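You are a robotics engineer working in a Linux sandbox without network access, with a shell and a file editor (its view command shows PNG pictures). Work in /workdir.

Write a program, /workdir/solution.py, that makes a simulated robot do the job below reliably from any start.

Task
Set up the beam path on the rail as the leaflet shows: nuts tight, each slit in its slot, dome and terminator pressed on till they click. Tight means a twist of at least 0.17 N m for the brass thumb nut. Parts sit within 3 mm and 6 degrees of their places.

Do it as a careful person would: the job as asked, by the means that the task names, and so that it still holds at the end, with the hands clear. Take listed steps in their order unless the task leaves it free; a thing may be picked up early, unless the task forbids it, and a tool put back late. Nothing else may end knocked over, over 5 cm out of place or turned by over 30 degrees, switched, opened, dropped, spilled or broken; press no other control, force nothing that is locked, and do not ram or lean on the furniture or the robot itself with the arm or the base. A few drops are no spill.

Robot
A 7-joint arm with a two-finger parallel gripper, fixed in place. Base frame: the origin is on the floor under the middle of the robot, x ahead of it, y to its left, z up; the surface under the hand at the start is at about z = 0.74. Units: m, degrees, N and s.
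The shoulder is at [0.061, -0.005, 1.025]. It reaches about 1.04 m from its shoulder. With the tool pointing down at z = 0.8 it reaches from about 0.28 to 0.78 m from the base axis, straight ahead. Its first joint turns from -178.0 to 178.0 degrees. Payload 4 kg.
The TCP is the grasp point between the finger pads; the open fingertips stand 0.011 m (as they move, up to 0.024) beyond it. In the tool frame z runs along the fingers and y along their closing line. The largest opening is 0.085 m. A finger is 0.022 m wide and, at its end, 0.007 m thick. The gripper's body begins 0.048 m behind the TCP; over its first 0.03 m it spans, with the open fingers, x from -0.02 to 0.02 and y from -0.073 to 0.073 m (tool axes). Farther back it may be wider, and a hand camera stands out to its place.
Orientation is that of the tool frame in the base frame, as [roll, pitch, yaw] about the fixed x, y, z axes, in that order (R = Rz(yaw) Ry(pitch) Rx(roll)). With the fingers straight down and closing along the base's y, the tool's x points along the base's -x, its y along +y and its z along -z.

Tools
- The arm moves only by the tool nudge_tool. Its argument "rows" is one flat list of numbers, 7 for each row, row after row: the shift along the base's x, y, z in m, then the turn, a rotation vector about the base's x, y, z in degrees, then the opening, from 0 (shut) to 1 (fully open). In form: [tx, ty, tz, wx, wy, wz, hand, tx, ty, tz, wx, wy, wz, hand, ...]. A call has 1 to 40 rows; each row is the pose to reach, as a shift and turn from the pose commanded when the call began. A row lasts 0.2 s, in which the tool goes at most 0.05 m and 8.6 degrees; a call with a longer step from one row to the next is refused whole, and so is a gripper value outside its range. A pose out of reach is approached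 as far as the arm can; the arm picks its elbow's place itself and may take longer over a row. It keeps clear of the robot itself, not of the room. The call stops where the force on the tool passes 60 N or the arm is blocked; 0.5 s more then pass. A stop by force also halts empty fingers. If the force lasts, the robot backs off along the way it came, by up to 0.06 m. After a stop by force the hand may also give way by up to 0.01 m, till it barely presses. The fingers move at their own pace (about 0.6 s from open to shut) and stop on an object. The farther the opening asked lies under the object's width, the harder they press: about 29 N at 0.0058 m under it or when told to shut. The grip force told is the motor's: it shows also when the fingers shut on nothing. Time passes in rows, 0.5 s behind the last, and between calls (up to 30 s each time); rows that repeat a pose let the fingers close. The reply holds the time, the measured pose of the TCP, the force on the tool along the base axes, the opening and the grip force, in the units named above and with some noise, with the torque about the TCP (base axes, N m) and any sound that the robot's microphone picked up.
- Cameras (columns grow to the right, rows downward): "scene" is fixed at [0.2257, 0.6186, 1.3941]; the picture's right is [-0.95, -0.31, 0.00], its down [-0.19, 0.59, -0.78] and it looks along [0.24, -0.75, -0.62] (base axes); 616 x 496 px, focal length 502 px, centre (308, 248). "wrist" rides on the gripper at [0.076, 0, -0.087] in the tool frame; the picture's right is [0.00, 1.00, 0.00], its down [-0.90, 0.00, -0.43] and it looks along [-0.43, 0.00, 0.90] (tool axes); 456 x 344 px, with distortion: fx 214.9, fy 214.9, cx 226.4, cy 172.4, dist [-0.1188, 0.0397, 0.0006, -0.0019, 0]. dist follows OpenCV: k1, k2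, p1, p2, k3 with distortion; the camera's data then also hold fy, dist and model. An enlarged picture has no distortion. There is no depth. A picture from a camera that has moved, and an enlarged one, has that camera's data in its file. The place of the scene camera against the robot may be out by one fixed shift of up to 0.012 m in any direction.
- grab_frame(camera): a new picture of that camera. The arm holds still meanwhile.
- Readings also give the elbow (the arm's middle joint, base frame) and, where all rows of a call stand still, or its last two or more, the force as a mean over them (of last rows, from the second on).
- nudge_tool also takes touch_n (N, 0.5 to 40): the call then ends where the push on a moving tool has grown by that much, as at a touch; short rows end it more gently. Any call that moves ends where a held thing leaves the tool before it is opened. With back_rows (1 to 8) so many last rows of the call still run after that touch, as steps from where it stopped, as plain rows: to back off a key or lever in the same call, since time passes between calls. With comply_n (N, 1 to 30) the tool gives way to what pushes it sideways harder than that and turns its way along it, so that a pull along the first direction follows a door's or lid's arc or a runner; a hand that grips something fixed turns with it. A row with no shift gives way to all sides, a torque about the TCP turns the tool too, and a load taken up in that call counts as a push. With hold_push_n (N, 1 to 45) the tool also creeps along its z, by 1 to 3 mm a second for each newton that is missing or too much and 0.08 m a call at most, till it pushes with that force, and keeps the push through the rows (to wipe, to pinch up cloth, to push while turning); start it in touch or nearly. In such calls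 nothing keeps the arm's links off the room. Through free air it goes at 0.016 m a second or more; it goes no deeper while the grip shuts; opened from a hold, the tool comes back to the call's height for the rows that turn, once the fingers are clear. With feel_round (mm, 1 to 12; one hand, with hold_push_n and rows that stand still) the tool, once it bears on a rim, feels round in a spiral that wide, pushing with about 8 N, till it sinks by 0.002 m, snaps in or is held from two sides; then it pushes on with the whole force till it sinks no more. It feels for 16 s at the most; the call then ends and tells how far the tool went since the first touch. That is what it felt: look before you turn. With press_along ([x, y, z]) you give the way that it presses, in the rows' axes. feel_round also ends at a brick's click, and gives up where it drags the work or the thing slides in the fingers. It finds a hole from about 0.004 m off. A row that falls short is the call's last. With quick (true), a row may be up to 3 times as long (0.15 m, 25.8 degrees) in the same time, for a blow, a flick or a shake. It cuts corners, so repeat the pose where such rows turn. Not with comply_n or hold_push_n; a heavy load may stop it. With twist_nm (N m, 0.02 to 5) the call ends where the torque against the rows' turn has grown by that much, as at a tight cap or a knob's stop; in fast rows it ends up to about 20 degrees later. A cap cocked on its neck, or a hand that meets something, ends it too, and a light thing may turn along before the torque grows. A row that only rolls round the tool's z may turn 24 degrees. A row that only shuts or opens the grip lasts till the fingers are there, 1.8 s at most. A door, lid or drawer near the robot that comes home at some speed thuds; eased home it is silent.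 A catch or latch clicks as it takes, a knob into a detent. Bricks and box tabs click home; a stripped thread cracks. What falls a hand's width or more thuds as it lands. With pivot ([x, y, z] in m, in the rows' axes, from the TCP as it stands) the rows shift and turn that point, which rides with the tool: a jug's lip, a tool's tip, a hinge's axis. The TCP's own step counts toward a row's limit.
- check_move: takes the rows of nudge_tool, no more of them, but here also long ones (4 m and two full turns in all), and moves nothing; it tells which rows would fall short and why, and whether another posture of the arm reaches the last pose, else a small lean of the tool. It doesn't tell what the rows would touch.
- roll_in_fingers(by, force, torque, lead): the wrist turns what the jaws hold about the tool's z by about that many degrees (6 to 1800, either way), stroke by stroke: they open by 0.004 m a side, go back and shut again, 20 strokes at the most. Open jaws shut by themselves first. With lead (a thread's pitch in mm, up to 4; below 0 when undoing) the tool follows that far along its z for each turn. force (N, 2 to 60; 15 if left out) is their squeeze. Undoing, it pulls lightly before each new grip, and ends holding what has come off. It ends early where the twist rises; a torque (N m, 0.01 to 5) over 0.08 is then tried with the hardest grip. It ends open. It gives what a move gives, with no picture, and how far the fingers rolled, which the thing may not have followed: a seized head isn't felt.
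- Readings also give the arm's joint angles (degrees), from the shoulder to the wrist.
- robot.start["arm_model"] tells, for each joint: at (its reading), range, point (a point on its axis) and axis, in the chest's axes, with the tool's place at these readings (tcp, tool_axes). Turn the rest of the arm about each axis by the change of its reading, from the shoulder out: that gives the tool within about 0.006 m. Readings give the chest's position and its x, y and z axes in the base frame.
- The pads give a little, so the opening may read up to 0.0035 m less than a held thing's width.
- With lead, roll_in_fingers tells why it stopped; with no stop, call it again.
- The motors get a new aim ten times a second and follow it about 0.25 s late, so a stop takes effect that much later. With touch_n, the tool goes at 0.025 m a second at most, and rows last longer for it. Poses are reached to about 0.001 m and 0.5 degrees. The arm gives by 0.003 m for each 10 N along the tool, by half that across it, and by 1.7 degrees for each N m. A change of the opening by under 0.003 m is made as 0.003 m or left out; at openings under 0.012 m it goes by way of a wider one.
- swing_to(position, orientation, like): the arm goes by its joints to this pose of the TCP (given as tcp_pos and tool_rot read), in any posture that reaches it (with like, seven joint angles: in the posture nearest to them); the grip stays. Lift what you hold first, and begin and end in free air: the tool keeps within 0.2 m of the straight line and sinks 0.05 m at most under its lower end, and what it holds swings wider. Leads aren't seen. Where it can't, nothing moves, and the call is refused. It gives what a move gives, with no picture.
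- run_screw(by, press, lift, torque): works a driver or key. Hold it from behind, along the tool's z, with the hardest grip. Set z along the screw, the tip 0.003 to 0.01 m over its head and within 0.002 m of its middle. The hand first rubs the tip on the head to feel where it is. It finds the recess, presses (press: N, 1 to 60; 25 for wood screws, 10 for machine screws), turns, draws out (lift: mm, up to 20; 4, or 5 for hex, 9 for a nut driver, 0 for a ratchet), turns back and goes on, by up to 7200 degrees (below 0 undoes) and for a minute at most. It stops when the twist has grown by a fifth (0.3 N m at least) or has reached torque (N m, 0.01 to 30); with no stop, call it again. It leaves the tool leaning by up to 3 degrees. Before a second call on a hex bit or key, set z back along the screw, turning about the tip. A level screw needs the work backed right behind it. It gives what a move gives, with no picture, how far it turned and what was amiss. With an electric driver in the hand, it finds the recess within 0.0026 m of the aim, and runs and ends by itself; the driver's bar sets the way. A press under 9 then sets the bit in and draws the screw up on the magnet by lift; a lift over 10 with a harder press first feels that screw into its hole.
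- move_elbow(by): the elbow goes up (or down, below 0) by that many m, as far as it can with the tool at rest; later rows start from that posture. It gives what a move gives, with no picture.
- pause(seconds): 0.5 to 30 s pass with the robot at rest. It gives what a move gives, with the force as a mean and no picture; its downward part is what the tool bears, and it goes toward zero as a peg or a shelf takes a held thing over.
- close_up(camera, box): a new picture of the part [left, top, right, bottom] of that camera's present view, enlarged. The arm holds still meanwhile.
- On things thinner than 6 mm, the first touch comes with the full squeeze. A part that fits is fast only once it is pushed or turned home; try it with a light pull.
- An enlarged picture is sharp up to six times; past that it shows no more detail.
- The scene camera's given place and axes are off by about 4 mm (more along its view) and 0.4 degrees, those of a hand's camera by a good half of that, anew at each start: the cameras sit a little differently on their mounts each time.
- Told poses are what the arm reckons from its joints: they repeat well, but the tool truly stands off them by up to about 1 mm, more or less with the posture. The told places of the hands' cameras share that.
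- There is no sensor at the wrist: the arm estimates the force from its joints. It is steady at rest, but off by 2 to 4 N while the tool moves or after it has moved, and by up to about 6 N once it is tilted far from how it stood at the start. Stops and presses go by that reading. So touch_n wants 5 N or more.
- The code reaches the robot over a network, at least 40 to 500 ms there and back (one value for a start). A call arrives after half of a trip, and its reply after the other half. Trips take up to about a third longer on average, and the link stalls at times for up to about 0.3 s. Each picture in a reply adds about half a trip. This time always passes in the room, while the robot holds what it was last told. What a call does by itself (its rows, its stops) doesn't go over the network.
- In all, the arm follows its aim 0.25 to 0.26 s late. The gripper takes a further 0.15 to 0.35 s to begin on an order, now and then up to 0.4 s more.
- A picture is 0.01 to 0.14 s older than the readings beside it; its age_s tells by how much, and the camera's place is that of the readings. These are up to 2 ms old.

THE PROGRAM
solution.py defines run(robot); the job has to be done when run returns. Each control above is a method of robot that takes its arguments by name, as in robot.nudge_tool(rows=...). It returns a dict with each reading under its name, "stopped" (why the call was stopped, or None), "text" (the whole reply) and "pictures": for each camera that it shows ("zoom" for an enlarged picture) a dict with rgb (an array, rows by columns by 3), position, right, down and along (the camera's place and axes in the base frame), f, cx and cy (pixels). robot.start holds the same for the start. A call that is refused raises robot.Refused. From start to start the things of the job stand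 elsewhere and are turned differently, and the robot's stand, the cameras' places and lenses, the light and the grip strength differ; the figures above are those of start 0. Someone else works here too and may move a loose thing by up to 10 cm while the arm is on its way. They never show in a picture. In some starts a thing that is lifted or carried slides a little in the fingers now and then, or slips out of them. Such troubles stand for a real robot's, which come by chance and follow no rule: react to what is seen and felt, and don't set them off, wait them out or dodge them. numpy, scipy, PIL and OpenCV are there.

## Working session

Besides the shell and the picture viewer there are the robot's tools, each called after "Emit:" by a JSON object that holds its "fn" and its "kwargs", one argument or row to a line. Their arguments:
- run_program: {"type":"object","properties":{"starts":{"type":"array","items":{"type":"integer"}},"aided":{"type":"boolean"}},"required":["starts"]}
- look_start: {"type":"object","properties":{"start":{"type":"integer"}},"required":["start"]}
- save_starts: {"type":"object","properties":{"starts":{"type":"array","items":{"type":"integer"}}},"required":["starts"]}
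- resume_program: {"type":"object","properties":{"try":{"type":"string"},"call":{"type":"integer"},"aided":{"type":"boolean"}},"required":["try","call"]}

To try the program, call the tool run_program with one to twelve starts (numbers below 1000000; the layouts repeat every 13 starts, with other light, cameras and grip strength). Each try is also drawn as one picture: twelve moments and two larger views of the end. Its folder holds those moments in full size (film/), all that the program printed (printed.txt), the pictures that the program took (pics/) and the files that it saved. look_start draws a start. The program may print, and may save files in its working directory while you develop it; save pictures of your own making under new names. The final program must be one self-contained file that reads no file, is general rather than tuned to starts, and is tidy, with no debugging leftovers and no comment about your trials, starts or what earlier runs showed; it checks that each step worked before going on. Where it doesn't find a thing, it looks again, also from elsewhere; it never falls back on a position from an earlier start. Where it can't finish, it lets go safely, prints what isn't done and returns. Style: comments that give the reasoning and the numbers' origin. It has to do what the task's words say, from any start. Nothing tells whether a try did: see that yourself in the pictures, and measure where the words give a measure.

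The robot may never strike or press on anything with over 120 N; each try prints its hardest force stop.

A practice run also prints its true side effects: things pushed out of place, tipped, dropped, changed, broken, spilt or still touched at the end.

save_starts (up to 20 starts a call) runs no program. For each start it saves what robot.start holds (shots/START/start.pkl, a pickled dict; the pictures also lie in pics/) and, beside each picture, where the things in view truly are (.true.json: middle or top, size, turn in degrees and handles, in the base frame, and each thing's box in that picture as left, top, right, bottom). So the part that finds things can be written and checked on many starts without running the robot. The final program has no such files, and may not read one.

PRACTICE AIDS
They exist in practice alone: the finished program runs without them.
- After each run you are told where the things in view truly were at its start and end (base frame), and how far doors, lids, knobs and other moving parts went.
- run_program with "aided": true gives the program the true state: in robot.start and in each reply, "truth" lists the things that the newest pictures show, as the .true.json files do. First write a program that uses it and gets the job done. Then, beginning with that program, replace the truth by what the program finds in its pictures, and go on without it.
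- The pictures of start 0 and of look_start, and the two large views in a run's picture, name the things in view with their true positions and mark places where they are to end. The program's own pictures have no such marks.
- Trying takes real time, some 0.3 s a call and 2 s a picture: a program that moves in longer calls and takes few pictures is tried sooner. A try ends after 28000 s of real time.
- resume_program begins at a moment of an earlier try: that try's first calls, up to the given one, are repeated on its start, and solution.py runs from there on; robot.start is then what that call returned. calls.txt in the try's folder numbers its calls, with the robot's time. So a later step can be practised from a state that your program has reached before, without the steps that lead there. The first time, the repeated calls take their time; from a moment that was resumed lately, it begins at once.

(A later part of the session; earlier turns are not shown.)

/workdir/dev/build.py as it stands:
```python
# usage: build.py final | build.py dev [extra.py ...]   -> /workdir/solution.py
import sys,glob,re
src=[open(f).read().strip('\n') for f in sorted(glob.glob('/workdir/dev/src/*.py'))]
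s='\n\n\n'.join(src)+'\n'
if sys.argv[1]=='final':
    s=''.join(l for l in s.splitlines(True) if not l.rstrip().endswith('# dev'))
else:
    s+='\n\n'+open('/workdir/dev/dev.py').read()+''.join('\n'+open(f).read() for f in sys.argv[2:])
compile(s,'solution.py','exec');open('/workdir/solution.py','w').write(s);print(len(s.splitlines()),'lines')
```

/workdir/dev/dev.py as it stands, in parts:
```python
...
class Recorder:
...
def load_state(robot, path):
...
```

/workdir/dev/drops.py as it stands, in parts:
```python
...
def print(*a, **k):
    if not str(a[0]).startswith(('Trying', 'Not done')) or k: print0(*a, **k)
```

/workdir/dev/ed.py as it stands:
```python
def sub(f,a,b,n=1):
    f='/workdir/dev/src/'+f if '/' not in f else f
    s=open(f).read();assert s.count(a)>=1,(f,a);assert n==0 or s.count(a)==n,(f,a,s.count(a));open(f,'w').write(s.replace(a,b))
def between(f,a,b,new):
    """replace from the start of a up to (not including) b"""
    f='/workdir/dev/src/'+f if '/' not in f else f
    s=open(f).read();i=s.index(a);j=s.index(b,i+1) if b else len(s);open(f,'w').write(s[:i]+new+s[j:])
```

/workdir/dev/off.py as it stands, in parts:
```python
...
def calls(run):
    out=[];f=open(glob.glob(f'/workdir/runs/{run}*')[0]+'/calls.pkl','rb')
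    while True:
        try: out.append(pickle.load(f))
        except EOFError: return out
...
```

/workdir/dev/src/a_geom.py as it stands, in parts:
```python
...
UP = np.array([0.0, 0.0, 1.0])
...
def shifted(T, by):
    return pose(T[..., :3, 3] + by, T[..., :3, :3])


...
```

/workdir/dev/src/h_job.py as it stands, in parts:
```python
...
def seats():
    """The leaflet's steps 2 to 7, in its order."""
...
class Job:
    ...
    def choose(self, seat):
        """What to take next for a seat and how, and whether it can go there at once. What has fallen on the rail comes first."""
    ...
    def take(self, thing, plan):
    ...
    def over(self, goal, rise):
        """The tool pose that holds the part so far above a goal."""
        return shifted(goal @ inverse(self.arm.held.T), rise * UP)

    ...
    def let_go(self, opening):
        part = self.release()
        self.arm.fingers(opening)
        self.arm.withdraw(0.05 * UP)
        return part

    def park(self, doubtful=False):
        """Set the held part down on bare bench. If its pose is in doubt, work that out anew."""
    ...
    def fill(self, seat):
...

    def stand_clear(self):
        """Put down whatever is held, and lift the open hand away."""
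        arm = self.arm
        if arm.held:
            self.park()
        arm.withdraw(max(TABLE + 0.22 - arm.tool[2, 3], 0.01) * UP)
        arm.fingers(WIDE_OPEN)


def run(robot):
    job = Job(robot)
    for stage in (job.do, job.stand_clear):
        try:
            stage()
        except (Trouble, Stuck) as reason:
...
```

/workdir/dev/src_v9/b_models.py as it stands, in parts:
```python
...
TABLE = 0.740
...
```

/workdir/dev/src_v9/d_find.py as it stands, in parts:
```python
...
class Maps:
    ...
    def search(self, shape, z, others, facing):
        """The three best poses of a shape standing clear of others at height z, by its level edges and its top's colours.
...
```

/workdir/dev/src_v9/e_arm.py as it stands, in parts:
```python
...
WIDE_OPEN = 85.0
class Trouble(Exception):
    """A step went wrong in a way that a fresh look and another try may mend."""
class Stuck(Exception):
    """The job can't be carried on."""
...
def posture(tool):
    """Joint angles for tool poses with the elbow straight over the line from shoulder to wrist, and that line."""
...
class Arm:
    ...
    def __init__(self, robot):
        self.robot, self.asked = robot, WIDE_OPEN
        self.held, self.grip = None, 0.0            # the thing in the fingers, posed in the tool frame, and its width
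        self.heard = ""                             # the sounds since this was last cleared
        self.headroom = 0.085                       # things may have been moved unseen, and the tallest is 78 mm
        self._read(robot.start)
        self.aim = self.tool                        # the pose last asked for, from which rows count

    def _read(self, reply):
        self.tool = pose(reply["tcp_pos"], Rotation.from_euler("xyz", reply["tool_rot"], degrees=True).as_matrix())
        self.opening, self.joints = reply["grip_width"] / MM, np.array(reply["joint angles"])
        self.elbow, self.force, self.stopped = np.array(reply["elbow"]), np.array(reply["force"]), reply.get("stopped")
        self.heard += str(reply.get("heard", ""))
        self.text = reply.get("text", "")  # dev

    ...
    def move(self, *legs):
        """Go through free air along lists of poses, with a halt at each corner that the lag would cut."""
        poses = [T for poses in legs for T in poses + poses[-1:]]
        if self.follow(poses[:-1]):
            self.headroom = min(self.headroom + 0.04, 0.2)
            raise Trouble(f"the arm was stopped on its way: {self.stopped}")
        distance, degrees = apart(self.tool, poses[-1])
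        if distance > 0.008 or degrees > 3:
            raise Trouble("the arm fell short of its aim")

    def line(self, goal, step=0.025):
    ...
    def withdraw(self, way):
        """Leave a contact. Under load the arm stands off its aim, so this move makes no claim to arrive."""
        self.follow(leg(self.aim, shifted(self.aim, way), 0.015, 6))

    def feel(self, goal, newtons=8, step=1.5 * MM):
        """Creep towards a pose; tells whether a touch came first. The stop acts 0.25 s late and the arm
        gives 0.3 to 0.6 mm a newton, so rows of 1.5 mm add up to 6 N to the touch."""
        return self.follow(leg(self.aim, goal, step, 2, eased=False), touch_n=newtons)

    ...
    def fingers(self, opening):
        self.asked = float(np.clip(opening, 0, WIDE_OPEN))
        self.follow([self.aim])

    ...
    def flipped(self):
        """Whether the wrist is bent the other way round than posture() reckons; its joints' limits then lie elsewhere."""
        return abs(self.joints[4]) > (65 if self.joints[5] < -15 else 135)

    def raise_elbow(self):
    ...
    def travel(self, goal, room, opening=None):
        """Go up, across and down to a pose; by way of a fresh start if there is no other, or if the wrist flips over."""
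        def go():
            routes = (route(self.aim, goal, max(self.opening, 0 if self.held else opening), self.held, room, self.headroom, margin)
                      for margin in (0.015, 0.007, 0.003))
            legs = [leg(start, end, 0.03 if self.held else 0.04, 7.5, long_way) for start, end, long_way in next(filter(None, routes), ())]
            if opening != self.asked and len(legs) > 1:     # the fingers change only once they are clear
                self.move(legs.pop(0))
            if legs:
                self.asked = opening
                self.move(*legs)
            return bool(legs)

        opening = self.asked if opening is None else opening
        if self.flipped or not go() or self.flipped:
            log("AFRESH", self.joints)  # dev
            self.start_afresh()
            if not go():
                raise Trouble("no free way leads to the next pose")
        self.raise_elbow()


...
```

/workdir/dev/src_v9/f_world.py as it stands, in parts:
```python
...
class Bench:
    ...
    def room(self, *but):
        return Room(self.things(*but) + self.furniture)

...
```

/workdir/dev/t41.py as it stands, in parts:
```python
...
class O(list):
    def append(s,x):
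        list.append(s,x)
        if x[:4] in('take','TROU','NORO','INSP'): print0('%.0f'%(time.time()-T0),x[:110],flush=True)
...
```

Emit:
{"fn": "run_program", "kwargs": {
  "starts": [35,36,37,38]
}}

```text
start 35: the program ran to its end; ended at 2108 s after 638 calls; force stops 0; side effects: none; picture: runs/031_start35/film.png
truly, at the start (base frame, m): alignment rail middle [0.54, -0.17, 0.788], turned -90.0 degrees; silver slit holder middle [0.45, 0.221, 0.772], turned -93.0 degrees; sample stage middle [0.453, 0.118, 0.762], turned -93.0 degrees; teal slit holder middle [0.599, 0.213, 0.772], turned -93.0 degrees; strip detector middle [0.594, 0.109, 0.783], turned -93.0 degrees; brass scatter screen middle [0.539, 0.164, 0.774], turned -93.0 degrees; orange foil cassette middle [0.591, -0.524, 0.763], turned -5.0 degrees; red divergence slit middle [0.555, -0.475, 0.77], turned 0.0 degrees; yellow beam mask middle [0.533, -0.58, 0.774], turned -90.0 degrees; blue guard slit middle [0.521, -0.405, 0.766], turned -180.0 degrees; green receiving slit middle [0.367, -0.488, 0.771], turned -8.0 degrees; white beta filter middle [0.623, -0.482, 0.763], turned -99.0 degrees; purple attenuator middle [0.566, -0.414, 0.763], turned 83.0 degrees; orange foil cassette middle [0.477, -0.5, 0.774], turned -90.0 degrees; pink powder mount middle [0.359, -0.271, 0.747], turned 127.0 degrees; brass thumb nut middle [0.332, -0.468, 0.749], turned -137.0 degrees
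truly, at the end (base frame, m): alignment rail middle [0.54, -0.171, 0.788], turned -90.0 degrees; silver slit holder middle [0.543, -0.069, 0.784], turned -90.0 degrees; sample stage middle [0.551, -0.165, 0.774], turned -90.0 degrees; teal slit holder middle [0.543, -0.262, 0.784], turned -90.0 degrees; strip detector middle [0.542, -0.355, 0.795], turned -90.0 degrees; brass scatter screen middle [0.576, -0.166, 0.794], turned -90.0 degrees; orange foil cassette middle [0.558, -0.296, 0.803], turned -90.0 degrees; red divergence slit middle [0.557, -0.06, 0.803], turned -90.0 degrees; yellow beam mask middle [0.557, -0.084, 0.803], turned -90.0 degrees; blue guard slit middle [0.558, -0.107, 0.803], turned -90.0 degrees; green receiving slit middle [0.558, -0.223, 0.803], turned -90.0 degrees; white beta filter middle [0.558, -0.247, 0.803], turned -90.0 degrees; purple attenuator middle [0.557, -0.27, 0.803], turned 90.0 degrees; orange foil cassette middle [0.557, -0.035, 0.803], turned -90.0 degrees; pink powder mount middle [0.557, -0.165, 0.791], turned -129.0 degrees; brass thumb nut middle [0.499, -0.165, 0.775], turned -66.0 degrees
Trying again: the silver part slipped out of the fingers.
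Trying again: the red part is not as it was.
The beam path is set up.

start 36: the program ran to its end; ended at 1681 s after 588 calls; force stops 0; side effects: none; picture: runs/031_start36/film.png
truly, at the start (base frame, m): alignment rail middle [0.504, -0.112, 0.788], turned -92.0 degrees; silver slit holder middle [0.394, 0.271, 0.772], turned -93.0 degrees; sample stage middle [0.398, 0.168, 0.762], turned -93.0 degrees; teal slit holder middle [0.544, 0.264, 0.772], turned -93.0 degrees; strip detector middle [0.539, 0.16, 0.783], turned -93.0 degrees; brass scatter screen middle [0.484, 0.215, 0.774], turned -93.0 degrees; orange foil cassette middle [0.501, -0.348, 0.763], turned 88.0 degrees; red divergence slit middle [0.536, -0.403, 0.763], turned -84.0 degrees; yellow beam mask middle [0.451, -0.567, 0.771], turned -11.0 degrees; blue guard slit middle [0.577, -0.492, 0.763], turned -68.0 degrees; green receiving slit middle [0.329, -0.328, 0.744], turned 114.0 degrees; white beta filter middle [0.525, -0.488, 0.763], turned 24.0 degrees; purple attenuator middle [0.58, -0.418, 0.763], turned -171.0 degrees; orange foil cassette middle [0.427, -0.45, 0.774], turned -90.0 degrees; pink powder mount middle [0.382, -0.398, 0.755], turned -1.0 degrees; brass thumb nut middle [0.277, -0.487, 0.747], turned 69.0 degrees
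truly, at the end (base frame, m): alignment rail middle [0.504, -0.112, 0.788], turned -92.0 degrees; silver slit holder middle [0.511, -0.01, 0.784], turned -92.0 degrees; sample stage middle [0.516, -0.107, 0.774], turned -92.0 degrees; teal slit holder middle [0.504, -0.204, 0.784], turned -92.0 degrees; strip detector middle [0.5, -0.296, 0.795], turned -93.0 degrees; brass scatter screen middle [0.541, -0.108, 0.794], turned -92.0 degrees; orange foil cassette middle [0.518, -0.238, 0.803], turned 87.0 degrees; red divergence slit middle [0.526, -0.002, 0.803], turned 87.0 degrees; yellow beam mask middle [0.526, -0.025, 0.803], turned -92.0 degrees; blue guard slit middle [0.525, -0.049, 0.803], turned -92.0 degrees; green receiving slit middle [0.52, -0.165, 0.803], turned -92.0 degrees; white beta filter middle [0.52, -0.189, 0.803], turned 88.0 degrees; purple attenuator middle [0.518, -0.213, 0.803], turned 88.0 degrees; orange foil cassette middle [0.528, 0.023, 0.803], turned -92.0 degrees; pink powder mount middle [0.523, -0.106, 0.791], turned -88.0 degrees; brass thumb nut middle [0.464, -0.105, 0.775], turned 23.0 degrees
Trying again: the orange part has shifted.
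The beam path is set up.

start 37: the program ran to its end; ended at 573 s after 194 calls; force stops 0; side effects: beam detector is still touched; picture: runs/031_start37/film.png
truly, at the start (base frame, m): alignment rail middle [0.521, -0.165, 0.788], turned -95.0 degrees; silver slit holder middle [0.399, 0.229, 0.772], turned -90.0 degrees; sample stage middle [0.408, 0.126, 0.762], turned -90.0 degrees; teal slit holder middle [0.549, 0.229, 0.772], turned -90.0 degrees; strip detector middle [0.549, 0.125, 0.783], turned -90.0 degrees; brass scatter screen middle [0.492, 0.177, 0.774], turned -90.0 degrees; orange foil cassette middle [0.557, -0.46, 0.763], turned 146.0 degrees; red divergence slit middle [0.483, -0.54, 0.774], turned -90.0 degrees; yellow beam mask middle [0.455, -0.604, 0.77], turned -152.0 degrees; blue guard slit middle [0.483, -0.46, 0.774], turned -90.0 degrees; green receiving slit middle [0.387, -0.615, 0.771], turned 27.0 degrees; white beta filter middle [0.558, -0.529, 0.763], turned 146.0 degrees; purple attenuator middle [0.428, -0.435, 0.771], turned -88.0 degrees; orange foil cassette middle [0.52, -0.526, 0.763], turned 176.0 degrees; pink powder mount middle [0.391, -0.356, 0.747], turned -95.0 degrees; brass thumb nut middle [0.302, -0.411, 0.749], turned 0.0 degrees
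truly, at the end (base frame, m): alignment rail middle [0.521, -0.165, 0.788], turned -95.0 degrees; silver slit holder middle [0.534, -0.063, 0.784], turned -95.0 degrees; sample stage middle [0.534, -0.161, 0.774], turned -95.0 degrees; teal slit holder middle [0.516, -0.257, 0.784], turned -95.0 degrees; strip detector middle [0.401, -0.218, 0.87], turned -69.0 degrees; orange foil cassette middle [0.557, -0.46, 0.763], turned 146.0 degrees; red divergence slit middle [0.483, -0.54, 0.774], turned -90.0 degrees; yellow beam mask middle [0.455, -0.604, 0.77], turned -152.0 degrees; blue guard slit middle [0.483, -0.46, 0.774], turned -90.0 degrees; green receiving slit middle [0.387, -0.615, 0.771], turned 27.0 degrees; white beta filter middle [0.558, -0.529, 0.763], turned 146.0 degrees; purple attenuator middle [0.428, -0.435, 0.771], turned -88.0 degrees; orange foil cassette middle [0.52, -0.526, 0.763], turned 176.0 degrees; pink powder mount middle [0.391, -0.356, 0.747], turned -95.0 degrees; brass thumb nut middle [0.302, -0.411, 0.749], turned 0.0 degrees; brass thumb nut middle [0.303, -0.473, 0.755], turned -33.0 degrees
Trying again: the arm fell short of its aim.
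Trying again: the arm fell short of its aim.
Trying again: the arm fell short of its aim.
Trying again: the arm fell short of its aim.
Trying again: the arm fell short of its aim.
Trying again: the arm fell short of its aim.
Trying again: the arm fell short of its aim.
Trying again: the arm fell short of its aim.
Trying again: the arm fell short of its aim.
Trying again: the arm fell short of its aim.
Trying again: the arm fell short of its aim.
Trying again: the arm fell short of its aim.
Trying again: the arm fell short of its aim.
Trying again: the arm fell short of its aim.
Trying again: the arm fell short of its aim.
Trying again: the arm fell short of its aim.
Trying again: the arm fell short of its aim.
Trying again: the arm fell short of its aim.
Trying again: the arm fell short of its aim.
Trying again: the arm fell short of its aim.
Stopped: the detector part on the rail could not be mounted.
Stopped: the arm fell short of its aim.
Not done: the detector part on the rail.
Not done: the nut part on the silver.
Not done: the nut part on the stage.
Not done: the nut part on the teal.
Not done: the nut part on the detector.
Not done: the orange part on the silver.
Not done: the red part on the silver.
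Not done: the yellow part on the silver.
Not done: the blue part on the silver.
Not done: the green part on the teal.
Not done: the white part on the teal.
Not done: the purple part on the teal.
Not done: the orange part on the teal.
Not done: the powder part on the stage.
Not done: the dome part on the rail.
Not done: the screen part on the stage.
Not done: the terminator part on the detector.

start 38: the program ran to its end; ended at 1763 s after 608 calls; force stops 0; side effects: none; picture: runs/031_start38/film.png
truly, at the start (base frame, m): alignment rail middle [0.429, -0.159, 0.788], turned -86.0 degrees; silver slit holder middle [0.338, 0.215, 0.772], turned -91.0 degrees; sample stage middle [0.345, 0.112, 0.762], turned -91.0 degrees; teal slit holder middle [0.488, 0.213, 0.772], turned -91.0 degrees; strip detector middle [0.486, 0.109, 0.783], turned -91.0 degrees; brass scatter screen middle [0.43, 0.162, 0.774], turned -91.0 degrees; orange foil cassette middle [0.497, -0.484, 0.748], turned 173.0 degrees; red divergence slit middle [0.509, -0.43, 0.744], turned -45.0 degrees; yellow beam mask middle [0.336, -0.616, 0.771], turned 12.0 degrees; blue guard slit middle [0.521, -0.551, 0.763], turned 63.0 degrees; green receiving slit middle [0.402, -0.614, 0.771], turned -37.0 degrees; white beta filter middle [0.405, -0.521, 0.771], turned 174.0 degrees; purple attenuator middle [0.537, -0.488, 0.744], turned -91.0 degrees; orange foil cassette middle [0.483, -0.457, 0.763], turned -80.0 degrees; pink powder mount middle [0.324, -0.444, 0.755], turned 15.0 degrees; brass thumb nut middle [0.271, -0.445, 0.755], turned 90.0 degrees
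truly, at the end (base frame, m): alignment rail middle [0.429, -0.159, 0.788], turned -86.0 degrees; silver slit holder middle [0.425, -0.056, 0.784], turned -86.0 degrees; sample stage middle [0.441, -0.152, 0.774], turned -86.0 degrees; teal slit holder middle [0.438, -0.25, 0.784], turned -86.0 degrees; strip detector middle [0.444, -0.342, 0.795], turned -86.0 degrees; brass scatter screen middle [0.465, -0.151, 0.794], turned -86.0 degrees; orange foil cassette middle [0.455, -0.282, 0.803], turned -86.0 degrees; red divergence slit middle [0.44, -0.047, 0.803], turned 94.0 degrees; yellow beam mask middle [0.441, -0.07, 0.803], turned -86.0 degrees; blue guard slit middle [0.443, -0.094, 0.803], turned 94.0 degrees; green receiving slit middle [0.451, -0.21, 0.803], turned -86.0 degrees; white beta filter middle [0.452, -0.233, 0.803], turned 94.0 degrees; purple attenuator middle [0.454, -0.257, 0.803], turned -86.0 degrees; orange foil cassette middle [0.437, -0.022, 0.803], turned -86.0 degrees; pink powder mount middle [0.446, -0.152, 0.791], turned 131.0 degrees; brass thumb nut middle [0.382, -0.06, 0.775], turned -147.0 degrees
The beam path is set up.
```

```bash
cd /workdir && grep -A16 "take detector" runs/031_start37/log.txt | cut -c1-200 | head -40; n=$(grep -m1 "TROUBLE" runs/031_start37/log.txt | sed 's/\[\([0-9]*\).*/\1/'); sed -n "$((n-4)),$((n+7))p" runs/031_start37/calls.log | sed 's/; chest position.*1\.0\]\]//; s/; moment[^;]*;/;/' | cut -c1-800
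```

```text
[124 404s] take detector cost 1.07 lean in part 0 lean 0 tip [ 0.  0. 41.] 46 58
[127 415s]   elbow 0.166 [-159.8  -38.7 -165.5   86.4  -11.2   56.1  -92.4]
[128 416s] confirm detector was 0.546 now 0.647 moved [ 0.5 -0.3 -0.3] 0.194
[128 416s]   edges 0.749 785
[130 421s]   at grasp: touched False [ 0.4 -0.   0.3] 0.214 joints [-147.5  -47.5 -143.7   88.6  -32.7   54.7  -76.1] force [-1.5  2.   1.2]
[131 424s]   width 46.1 of 46 force [-1.6  2.2  1.8]
[132 425s]   held detector support 0.74 0.74  change in tool [-0.1 -0.1  1.3] [ 0.1 -0.2 -0. ]
[134 438s] TROUBLE the arm fell short of its aim
[136 467s]   elbow 0.157 [-175.1  -51.7 -103.5  115.8  -58.1   64.2   68.7]
[137 476s]   parked at [ 0.4 -0.4 -0.3] [-0.6  1.5 -0.8]
[141 485s]   elbow 0.0344 [-166.2  -17.9 -124.2  116.8   -6.    43.9  143.5]
[144 491s]   elbow 0.107 [-174.9  -44.1 -109.1   92.1  -29.5   79.9   49.7]
[146 493s] no way to a station
[146 494s]   covered 86.794716 [ 0.344 -0.236  0.76 ]
[146 494s]   covered 47.41717 [ 0.252 -0.156  0.76 ]
[146 495s]     outline detector [ 0. -0.  1.] 0.707 0.707 [ 0.35  -0.252  0.775]
[146 495s]     outline detector [0.002 0.004 1.   ] 0.489 0.489 [ 0.36  -0.223  0.775]
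--
[146 496s] take detector cost 0.957 lean in part 0 lean 0 tip [ 0.  0. 41.] 46 58
[148 500s]   elbow 0.129 [-174.9  -46.2 -104.7  113.5  -51.2   63.6   63.2]
[149 500s] confirm detector was 0.707 now 0.711 moved [ 0.  -0.2 -0.1] 0.202
[149 500s]   edges 0.819 787
[151 505s]   at grasp: touched False [-0.2 -0.3 -0.3] 0.142 joints [-175.2  -59.2 -100.8  116.6  -65.4   68.1   74.2] force [-0.3  3.   1.7]
[152 507s]   width 46.1 of 46 force [-0.2  1.   1.4]
[153 507s]   held detector support 0.75 0.76  change in tool [-0.3  0.4  0.8] [-0.1 -0.   0. ]
[155 514s] TROUBLE the arm fell short of its aim
[157 538s]   elbow 0.147 [-175.3  -51.5 -104.2  115.8  -57.9   63.7   68.2]
[158 545s]   parked at [-0.   0.3 -0.8] [-0.6  1.6  2.9]
[162 553s]   elbow 0.0357 [-165.3  -18.4 -122.7  116.8   -7.1   44.   144.8]
[165 560s]   elbow 0.112 [-175.5  -43.5 -110.5   91.9  -28.6   79.6   48.5]
[167 563s] no way to a station
[167 563s]   covered 86.95552 [ 0.344 -0.233  0.76 ]
[167 563s]   covered 46.629383 [ 0.252 -0.156  0.76 ]
[167 565s]     outline detector [-0. -0.  1.] 0.707 0.707 [ 0.349 -0.251  0.775]
[167 565s]     outline detector [0.001 0.005 1.   ] 0.485 0.485 [ 0.36  -0.223  0.776]
--
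[167 565s] take detector cost 0.957 lean in part 0 lean 0 tip [ 0.  0. 41.] 46 58
[169 569s]   elbow 0.133 [-175.5  -44.3 -107.4  113.4  -48.7   61.7   60.4]
[170 569s] confirm detector was 0.707 now 0.712 moved [-0.   0.3 -0.1] 0.251
[170 569s]   edges 0.809 787
130 nudge_tool {'rows': 23, 'touch_n': 8} | clock: 257.5 ; tcp_pos: [0.5639, 0.1279, 0.812] ; tool_rot: [-179.9, 0.3, -90.3] ; force: [-1.5, 2.0, 1.2] ; grip_width: 0.0583 ; grasp_force: 0.0 ; joint angles: [-147.5, -47.5, -143.7, 88.6, -32.7, 54.7, -76.1] ; elbow: [0.3152, 0.1819, 1.3059] ; joints allow a turn about the tool's z of: [120.0, -270.0] 
131 nudge_tool {'rows': 1} | clock: 259.3 ; tcp_pos: [0.563, 0.1282, 0.812] ; tool_rot: [-179.9, 0.3, -90.3] ; force: [-1.6, 2.2, 1.8] ; mean force: [-1.51, 2.29, 1.88] ; grip_width: 0.0461 ; grasp_force: 29.5 ; joint angles: [-147.4, -47.5, -143.7, 88.7, -32.8, 54.6, -76.1] ; elbow: [0.315, 0.183, 1.306] ; joints allow a turn about the tool's z of: [120.0, -270.0] 
132 close_up {'camera': 'wrist', 'box': [115.8, 93.5, 383.8, 295.6]} | 
133 nudge_tool {'rows': 8, 'touch_n': 15} | clock: 261.7 ; tcp_pos: [0.5635, 0.1284, 0.8337] ; tool_rot: [-179.9, 0.3, -90.3] ; force: [-1.2, 1.4, -1.7] ; grip_width: 0.0461 ; grasp_force: 29.9 ; joint angles: [-146.6, -45.9, -142.1, 87.6, -31.9, 57.5, -76.8] ; elbow: [0.3048, 0.182, 1.3148] ; joints allow a turn about the tool's z of: [120.0, -270.0] 
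134 nudge_tool {'rows': 32} | clock: 267.9 ; tcp_pos: [0.5305, -0.2573, 0.9288] ; tool_rot: [-180.0, -0.3, -94.7] ; force: [-1.2, 0.5, -1.3] ; grip_width: 0.0461 ; grasp_force: 29.7 ; joint angles: [-175.3, -65.9, -85.4, 76.2, -67.3, 99.5, -20.2] ; elbow: [0.444, 0.0432, 1.191] ; out of reach, approached as far as the arm can: row 26 (row 26: joint 1 at its end (1 is at the shoulder); short by 0.016 m and 0.0 degrees) ; joints allow a turn about the tool's z of: [150.0, -190.0] 
135 nudge_tool {'rows': 18} | clock: 281.4 ; tcp_pos: [0.3534, -0.2375, 0.8292] ; tool_rot: [-180.0, -0.1, -30.0] ; force: [0.1, 1.8, -0.8] ; grip_width: 0.0461 ; grasp_force: 29.3 ; joint angles: [-173.5, -58.3, -95.9, 115.7, -62.9, 72.1, 73.2] ; elbow: [0.4182, 0.0529, 1.24] ; joints allow a turn about the tool's z of: [260.0, -100.0] 
136 move_elbow {'by': 0.177} | clock: 282.6 ; tcp_pos: [0.3537, -0.2369, 0.8294] ; tool_rot: [-180.0, -0.1, -30.0] ; force: [-1.2, 2.1, -1.7] ; grip_width: 0.0461 ; grasp_force: 29.8 ; joint angles: [-175.1, -51.7, -103.5, 115.8, -58.1, 64.2, 68.7] ; elbow: [0.3918, 0.0419, 1.281] ; out of reach, approached as far as the arm can: row 1 
137 nudge_tool {'rows': 23, 'touch_n': 6} | clock: 288.3 ; tcp_pos: [0.3545, -0.2372, 0.804] ; tool_rot: [-180.0, -0.1, -30.0] ; force: [-0.6, 1.5, -0.8] ; grip_width: 0.0461 ; grasp_force: 29.5 ; joint angles: [-175.5, -57.3, -102.6, 116.8, -64.1, 65.9, 73.1] ; elbow: [0.415, 0.0409, 1.247] ; joints allow a turn about the tool's z of: [260.0, -100.0]  ; stopped in row 23: the force on the tool changed by as much as was asked; the commanded pose now lies on the row's line, as far along as the tool got
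138 nudge_tool {'rows': 1} | clock: 289.4 ; tcp_pos: [0.3546, -0.2372, 0.8041] ; tool_rot: [-180.0, -0.1, -30.0] ; force: [-0.3, 1.7, 1.8] ; mean force: [-0.37, 1.6, 1.12] ; grip_width: 0.0563 ; grasp_force: 0.0 ; joint angles: [-175.5, -57.3, -102.6, 116.8, -64.1, 65.9, 73.1] ; elbow: [0.415, 0.0409, 1.247] ; joints allow a turn about the tool's z of: [260.0, -100.0] 
139 nudge_tool {'rows': 6} | clock: 291.2 ; tcp_pos: [0.3541, -0.2369, 0.8543] ; tool_rot: [-180.0, -0.1, -29.9] ; force: [-0.5, 2.7, 0.3] ; grip_width: 0.0563 ; grasp_force: 0.2 ; joint angles: [-172.8, -52.7, -97.1, 114.1, -57.1, 70.2, 68.8] ; elbow: [0.3939, 0.0549, 1.2749] ; joints allow a turn about the tool's z of: [250.0, -110.0] 
140 nudge_tool {'rows': 29} | clock: 297.6 ; tcp_pos: [0.3511, -0.2228, 0.9382] ; tool_rot: [-177.7, 13.7, 100.3] ; force: [-1.2, 1.2, 1.5] ; grip_width: 0.0853 ; grasp_force: 0.1 ; joint angles: [-156.1, -25.1, -107.1, 116.5, -19.7, 46.8, 157.7] ; elbow: [0.2221, 0.0869, 1.4032] ; joints allow a turn about the tool's z of: [360.0, -40.0] 
141 move_elbow {'by': 0.054} | clock: 299.1 ; tcp_pos: [0.3507, -0.223, 0.9381] ; tool_rot: [-177.7, 13.7, 100.2] ; force: [-0.5, 1.9, -1.6] ; grip_width: 0.0853 ; grasp_force: 0.0 ; joint angles: [-166.2, -17.9, -124.2, 116.8, -6.0, 43.9, 143.5] ; elbow: [0.1871, 0.0471, 1.4229] ; out of reach, approached as far as the arm can: row 1 
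```

View /workdir/runs/031_start37/film.png

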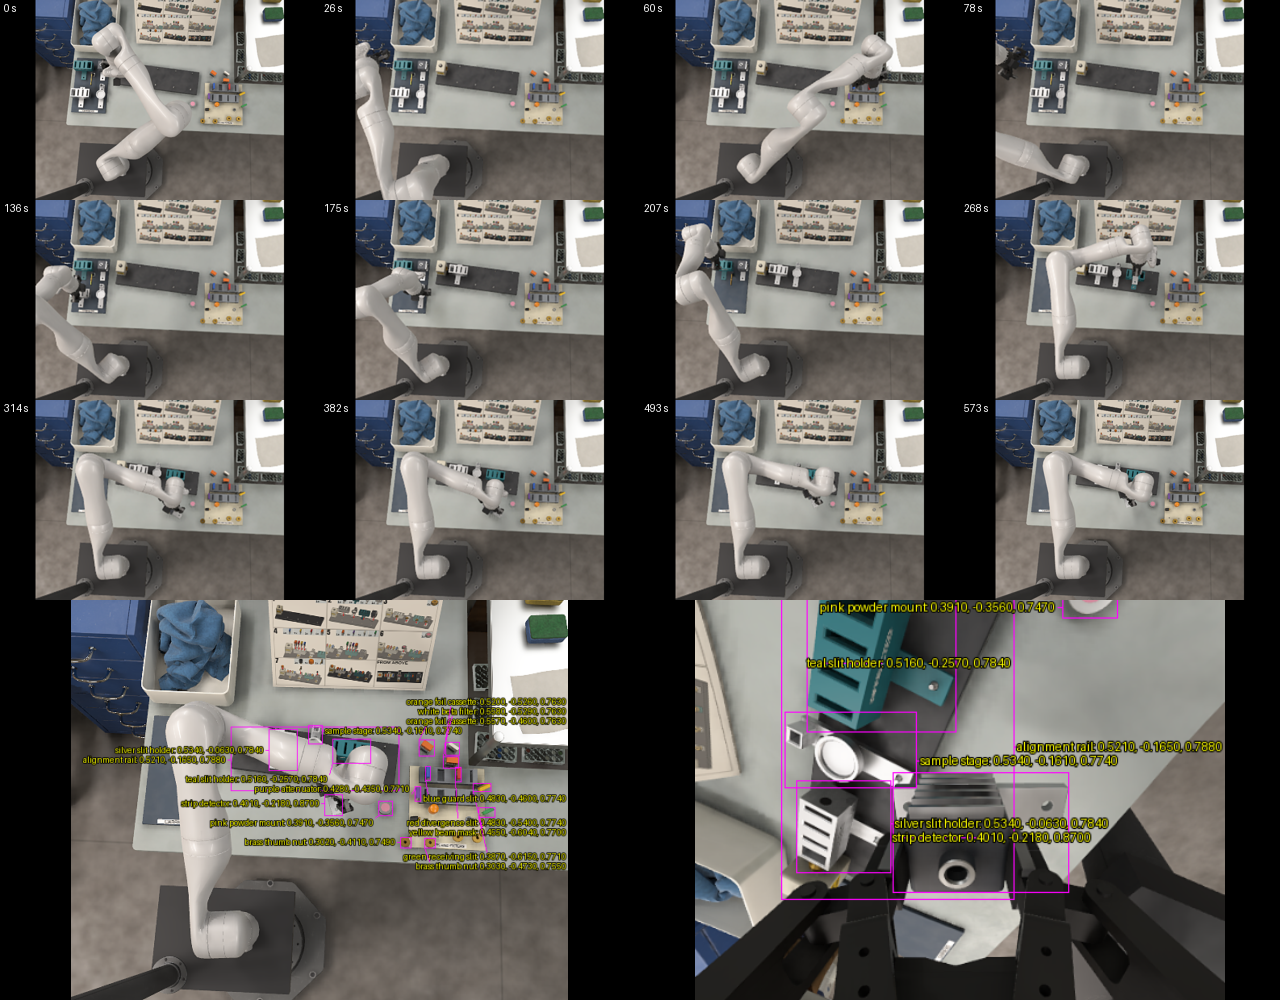

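```bash
cd /workdir && python3 - <<'E'
import re,glob,numpy as np
def J(d):
    out=[]
    for l in open(d+'/calls.log'):
        m=re.search(r'joint angles: (\[.*?\])',l)
        if m: out.append((int(l.split()[0]),l.split()[1],eval(m.group(1)),re.search(r'tcp_pos: (\[.*?\])',l).group(1),re.search(r'tool_rot: (\[.*?\])',l).group(1)))
    return out
js=J('runs/031_start37');k=next(i for i,j in enumerate(js) if abs(j[2][2])>100 and j[0]>5)
for j in js[k-6:k+4]: print(*j)
for d in sorted(glob.glob('runs/0*')):
    if d[5:8] in('019','020','026','031'):
        js=[j for j in J(d) if j[0]>3];a=np.array([j[2] for j in js]);print(d[5:],'j1',a[:,0].min(),a[:,0].max(),'j2 min',a[:,1].min(),'|j3| max',abs(a[:,2]).max(), 'n>70',(abs(a[:,2])>70).sum())
E
grep -n "AFRESH" runs/031*/log.txt runs/026*/log.txt | cut -c1-150
```

```text
14 nudge_tool [-24.2, -9.9, 28.8, 93.3, 9.3, 59.5, -7.9] [0.2792, -0.3811, 1.2197] [-179.9, -36.1, -60.0]
16 nudge_tool [-25.6, -2.8, 15.5, 88.1, 28.7, 71.2, -52.5] [0.2804, -0.3805, 1.22] [-180.0, -36.1, -90.1]
18 nudge_tool [-57.9, 38.6, 24.7, 62.8, -29.2, 79.4, -57.4] [0.33, -0.5323, 1.004] [-170.9, 10.5, -138.9]
25 nudge_tool [-46.3, 42.9, 0.7, 51.7, 10.2, 83.8, 60.1] [0.4381, -0.4804, 1.0032] [173.4, 8.4, 13.8]
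26 nudge_tool [-44.5, 45.6, -3.1, 47.1, 15.8, 88.0, 81.6] [0.4564, -0.4717, 1.0043] [178.7, 13.5, 39.8]
33 nudge_tool [-80.8, 15.3, -21.1, 109.9, -3.9, 28.9, 124.4] [0.3217, -0.4266, 0.9825] [152.9, 7.3, 58.1]
40 nudge_tool [-89.7, -15.0, -109.5, 108.9, -11.4, 53.3, 143.8] [0.3975, 0.193, 1.0033] [175.0, 13.0, 159.5]
47 nudge_tool [-110.6, -52.1, -99.9, 68.4, -37.6, 96.2, 59.2] [0.4782, 0.2625, 1.0037] [173.1, 12.0, 59.4]
48 move_elbow [-134.5, -34.0, -162.7, 69.7, 2.2, 84.6, 29.3] [0.4781, 0.2624, 1.0035] [173.1, 11.9, 59.5]
55 nudge_tool [-137.0, -27.2, -119.9, 93.8, -37.3, 79.0, -55.4] [0.4749, 0.1145, 1.0037] [-177.8, 13.6, -79.8]
019_start52 j1 -96.0 32.5 j2 min -8.8 |j3| max 55.9 n>70 0
019_start54 j1 -77.5 36.2 j2 min -9.0 |j3| max 57.5 n>70 0
019_start59 j1 -39.1 92.5 j2 min -9.7 |j3| max 54.2 n>70 0
020_start53 j1 -34.3 96.9 j2 min -13.2 |j3| max 105.2 n>70 2
020_start55 j1 -102.8 31.9 j2 min -12.7 |j3| max 59.1 n>70 0
020_start56 j1 -52.8 48.8 j2 min -9.5 |j3| max 62.3 n>70 0
020_start57 j1 -70.1 46.9 j2 min -10.5 |j3| max 67.1 n>70 0
026_start32 j1 -92.9 42.8 j2 min -10.4 |j3| max 59.6 n>70 0
026_start33 j1 -28.9 86.3 j2 min -9.9 |j3| max 53.0 n>70 0
026_start34 j1 -66.6 29.8 j2 min -13.0 |j3| max 51.6 n>70 0
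026_start69 j1 -102.1 39.6 j2 min -9.0 |j3| max 61.6 n>70 0
031_start35 j1 -84.4 45.4 j2 min -8.9 |j3| max 47.9 n>70 0
031_start36 j1 -81.0 34.4 j2 min -12.4 |j3| max 51.1 n>70 0
031_start37 j1 -175.5 27.7 j2 min -77.1 |j3| max 169.5 n>70 106
031_start38 j1 -126.1 42.1 j2 min -10.0 |j3| max 62.9 n>70 0
```

```bash
cd /workdir && python3 - <<'E'
exec(open('/workdir/dev/ed.py').read())
sub('e_arm.py','''        self._read(robot.start)
''','''        self.cramped = False                        # whether a move fell short since the posture was last set
        self._read(robot.start)
''')
sub('e_arm.py','''        if distance > 0.008 or degrees > 3:
            raise''','''        if distance > 0.008 or degrees > 3:
            self.cramped = True
            raise''')
sub('e_arm.py','''                self.aim = self.tool
                if not self.stopped:
''','''                self.aim, self.cramped = self.tool, False
                if not self.stopped:
''')
sub('e_arm.py','''        """Whether the wrist is bent the other way round than posture() reckons; its joints' limits then lie elsewhere."""
        return abs(self.joints[4]) > (65 if self.joints[5] < -15 else 135)
''','''        """Whether the shoulder or the wrist is bent the other way round than posture() reckons; the joints' limits then lie elsewhere."""
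        return abs(self.joints[2]) > 90 or abs(self.joints[4]) > (65 if self.joints[5] < -15 else 135)
''')
sub('e_arm.py','or if the wrist flips over."""','or if the arm flips over."""')
sub('e_arm.py','if self.flipped or not go() or self.flipped:','if self.cramped or self.flipped or not go() or self.flipped:')
between('h_job.py','    def stand_clear(self):','\n\ndef run','''    def stand_clear(self):
        """Put down whatever is held, at worst on what lies right under it, and lift the open hand away."""
        arm = self.arm
        for _ in range(2):
            with contextlib.suppress(Trouble):
                if arm.held:
                    self.park()
        if arm.held:
            if not arm.feel(shifted(arm.aim, (TABLE - arm.aim[2, 3]) * UP), 6):
                raise Stuck(f"there is nowhere to put the {arm.held.name} part down")
            self.let_go(arm.grip + 10)
        arm.withdraw(max(TABLE + 0.22 - arm.tool[2, 3], 0.01) * UP)
        arm.fingers(WIDE_OPEN)
''')
E
cat dev/x1.py; cat dev/x3.py; grep STATE runs/031_start37/log.txt | head -6; grep -B6 -A3 "TROUBLE" runs/031_start35/log.txt | cut -c1-170 | tail -12;  grep -B3 "TROUBLE" runs/031_start36/log.txt | cut -c1-170; grep -h "  roll" runs/031*/log.txt | cut -c1-220; tail -qn1 runs/031*/log.txt
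```

```text
def run(robot):
    job=load_state(Recorder(robot),'/workdir/runs/010_start0/state160.pkl')
    bench, arm = job.bench, job.arm
    seat = job.seats[5]
    nut = min((t for t in bench.loose if t.name == 'nut'), key=lambda t: np.linalg.norm(t.centre[:2] - [0.331, -0.424]))
    level_roll(nut)
    plan = plan_taking(nut, job.seat_pose(seat) @ symmetries('nut'), Surroundings(bench, nut), (0,), straight=True)
    job.take(nut, plan); job.insert(seat); job.release(); start = arm.aim
    def truth():
        r = arm.call('grab_frame', camera='wrist'); t = r.get('truth')
        t = t if isinstance(t, list) else [dict(name=k, **v) if isinstance(v, dict) else v for k, v in t.items()]
        return [{k: v for k, v in x.items() if k not in ('box', 'size', 'name')} for x in t if 'nut' in str(x) and 'thumb' in str(x)]
    def rolled(a, b, sunk, step=23.5):
        return [shifted(start, -sunk * MM * UP) @ flat_pose(0, 0, 0, x) for x in np.linspace(a, b, math.ceil(abs(b - a) / step) + 1)[1:]]
    log(truth())
    arm.follow(rolled(0, 75, 0)); turned = 75; log(turned, truth())
    def stroke(n, size, step=23.5):
        nonlocal turned
        sunk = min(turned / 360, 5.8)
        back, forth = rolled(75, 75 - size, sunk), rolled(75 - size, 75, sunk, step)
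        arm.follow((forth[-1:] * 2 + back + back[-1:] + forth) * n, ([0] + [32] * (1 + len(back)) + [0] * (1 + len(forth))) * n); turned += size * n
    def mz():
        return arm.call('pause', seconds=0.5)['moment'][2]
    for _ in range(6):
        stroke(2, 150); log(turned, truth(), arm.heard)
    for _ in range(14):
        stroke(1, 50, 12); m0 = float(arm.text.split('moment: [')[1].split(']')[0].split(',')[2]); m1 = mz(); arm.fingers(32); m2 = mz()
        log(turned, 'moment', m0, m1, m2, 'held', m1 - m2, truth(), arm.heard); arm.fingers(0)
    for torque in (0.17, 0.25, 0.35, 0.5, 0.7):
        arm.fingers(32); at = heading((inverse(start) @ arm.tool)[:3, 0]); arm.follow(rolled(at, -20, 5.8))
        arm.call('roll_in_fingers', by=90, lead=1.0, torque=torque); arm.aim = arm.tool
        log('builtin', torque, arm.text.split(']]')[-1].replace('\n', ' ; '), truth(), arm.heard)
    arm.withdraw(0.06 * UP)
def run(robot):
    job=load_state(Recorder(robot),'/workdir/runs/023_start10/state%03d.pkl' % 67)
    b=job.bench
    for kind in ('green','terminator','nut','white'):
        t=min((t for t in b.loose if t.name==kind),key=lambda t:t.centre[2]);before=t.centre;log('BEFORE',kind,before,t.T[2,:3])
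        try:
            if job.drag(t):
                b.hunt(kind,1);t=min((t for t in b.loose if t.name==kind),key=lambda t:np.linalg.norm(t.centre-before));log('AFTER',kind,mm(t.centre-before),t.T[2,:3])
        except Trouble as e: log('TROUBLE',e)
[62 218s] STATE silver
[82 291s] STATE stage
[103 347s] STATE teal
[124 402s] STATE detector
[90 323s] confirm teal was 0.666 now 0.691 moved [-0.1 -0.5 -0.1] 0.238
--
[355 2323s]     sits? orange [0.2 0.2 0.7] 0.498
[355 2323s]     sits? orange [0.2 0.2 0.7] 0.498
[355 2323s] STATE red
[355 2325s] take red cost 1.71 lean in part 0 lean 15 tip [ 0.  0. 31.] 30 42
[358 2331s] confirm red was 0.667 now 0.247 moved [-0.8  0.2 -0.1] 1.34
[358 2331s]   edges 0.447 220
[358 2331s] TROUBLE the red part is not as it was
[358 2331s] STATE red
[358 2331s] hunt red [ 0.555 -0.475  0.771]
[374 2358s] confirm blue was 0.682 now 0.651 moved [-0.1  0.2 -0.2] 1.96
[449 2445s]   edges 0.89 329
[456 2461s]   candidates [('orange', 0.73)]
[456 2461s] found orange 0.735 [ 0.501 -0.352  0.762] tilt 75
[456 2461s] TROUBLE the orange part has shifted
[198 1025s]   roll 2293  ; fingers rolled: 2.0 ; strokes: 2 ; stopped: the twist at the wrist rose to the torque asked for -71.2
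[234 1392s]   roll 2293  ; fingers rolled: 2.0 ; strokes: 2 ; stopped: the twist at the wrist rose to the torque asked for -68.9
[284 1778s]   roll 2293  ; fingers rolled: 1.0 ; strokes: 2 ; stopped: the twist at the wrist rose to the torque asked for -65.7
[335 2261s]   roll 2268  ; fingers rolled: 0.0 ; strokes: 2 ; stopped: the twist at the wrist rose to the torque asked for -63.8
[172 918s]   roll 2293  ; fingers rolled: 2.0 ; strokes: 2 ; stopped: the twist at the wrist rose to the torque asked for -74
[207 1244s]   roll 2293  ; fingers rolled: 2.0 ; strokes: 2 ; stopped: the twist at the wrist rose to the torque asked for -69.6
[243 1567s]   roll 2293  ; fingers rolled: 2.0 ; strokes: 2 ; stopped: the twist at the wrist rose to the torque asked for -62.6
[293 1956s]   roll 2307  ; fingers rolled: 20.0 ; strokes: 1 14.7
[297 1995s]   roll 2375  ; fingers rolled: 1.0 ; strokes: 2 ; stopped: the twist at the wrist rose to the torque asked for -4.4
[171 780s]   roll 2293  ; fingers rolled: 0.0 ; strokes: 2 ; stopped: the twist at the wrist rose to the torque asked for -73.8
[207 1088s]   roll 2293  ; fingers rolled: 0.0 ; strokes: 2 ; stopped: the twist at the wrist rose to the torque asked for -76.3
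[242 1354s]   roll 2293  ; fingers rolled: 1.0 ; strokes: 2 ; stopped: the twist at the wrist rose to the torque asked for -74.5
[280 1689s]   roll 2145  ; fingers rolled: 1.0 ; strokes: 2 ; stopped: the twist at the wrist rose to the torque asked for -57.7
[638 3359s] END 618 MB 199 s cpu
[588 2860s] END 671 MB 203 s cpu
[194 978s] END 635 MB 282 s cpu
[608 2754s] END 671 MB 201 s cpu
```

```bash
cd /workdir && cat > dev/x5.py <<'E'
def run(robot):
    job = load_state(Recorder(robot), '/workdir/runs/031_start37/state124.pkl')
    job.fill(job.seats[3]); print('detector', job.seats[3].part is not None, job.arm.joints)
    # a forced fresh start with a load, then the last-resort put-down
    seat = job.seats[4]; thing, plan, direct = job.choose(seat); job.take(thing, plan); job.arm.cramped = True
    job.arm.travel(shifted(job.arm.aim, 0.05 * UP + [0.05, 0.0, 0] * 0), job.bench.room()); print('held', job.arm.held is not None, job.arm.joints)
    def fail(*a): raise Trouble('no')
    job.park = fail; job.stand_clear(); print('clear', job.arm.held, job.arm.tool[:3, 3])
E
sed -i 's/ + \[0.05, 0.0, 0\] \* 0//' dev/x5.py; python3 dev/build.py dev dev/x5.py
```

```text
2743 lines
```

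Emit:
{"fn": "resume_program", "kwargs": {
  "try": "031_start37",
  "call": 124
}}

```text
start 37: the program ran to its end; ended at 349 s after 41 calls; force stops 0; side effects: none; picture: runs/032_start37/film.png
truly, at the start (base frame, m): alignment rail middle [0.521, -0.165, 0.788], turned -95.0 degrees; silver slit holder middle [0.399, 0.229, 0.772], turned -90.0 degrees; sample stage middle [0.408, 0.126, 0.762], turned -90.0 degrees; teal slit holder middle [0.549, 0.229, 0.772], turned -90.0 degrees; strip detector middle [0.549, 0.125, 0.783], turned -90.0 degrees; brass scatter screen middle [0.492, 0.177, 0.774], turned -90.0 degrees; orange foil cassette middle [0.557, -0.46, 0.763], turned 146.0 degrees; red divergence slit middle [0.483, -0.54, 0.774], turned -90.0 degrees; yellow beam mask middle [0.455, -0.604, 0.77], turned -152.0 degrees; blue guard slit middle [0.483, -0.46, 0.774], turned -90.0 degrees; green receiving slit middle [0.387, -0.615, 0.771], turned 27.0 degrees; white beta filter middle [0.558, -0.529, 0.763], turned 146.0 degrees; purple attenuator middle [0.428, -0.435, 0.771], turned -88.0 degrees; orange foil cassette middle [0.52, -0.526, 0.763], turned 176.0 degrees; pink powder mount middle [0.391, -0.356, 0.747], turned -95.0 degrees; brass thumb nut middle [0.302, -0.411, 0.749], turned 0.0 degrees
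truly, at the end (base frame, m): alignment rail middle [0.521, -0.165, 0.788], turned -95.0 degrees; silver slit holder middle [0.534, -0.063, 0.784], turned -95.0 degrees; sample stage middle [0.534, -0.161, 0.774], turned -95.0 degrees; teal slit holder middle [0.516, -0.257, 0.784], turned -95.0 degrees; strip detector middle [0.508, -0.349, 0.795], turned -95.0 degrees; brass scatter screen middle [0.492, 0.177, 0.774], turned -90.0 degrees; orange foil cassette middle [0.557, -0.46, 0.763], turned 146.0 degrees; red divergence slit middle [0.483, -0.54, 0.774], turned -90.0 degrees; yellow beam mask middle [0.455, -0.604, 0.77], turned -152.0 degrees; blue guard slit middle [0.483, -0.46, 0.774], turned -90.0 degrees; green receiving slit middle [0.387, -0.615, 0.771], turned 27.0 degrees; white beta filter middle [0.558, -0.529, 0.763], turned 146.0 degrees; purple attenuator middle [0.428, -0.435, 0.771], turned -88.0 degrees; orange foil cassette middle [0.52, -0.526, 0.763], turned 176.0 degrees; pink powder mount middle [0.391, -0.356, 0.747], turned -95.0 degrees; brass thumb nut middle [0.302, -0.411, 0.749], turned 0.0 degrees
detector True [-28.5  45.3  16.8  71.8 -13.4  64.8 -48.8]
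held True [-58.   40.3   7.4  86.4  -5.1  52.2 -36.6]
clear None [ 0.304 -0.473  0.96 ]
```

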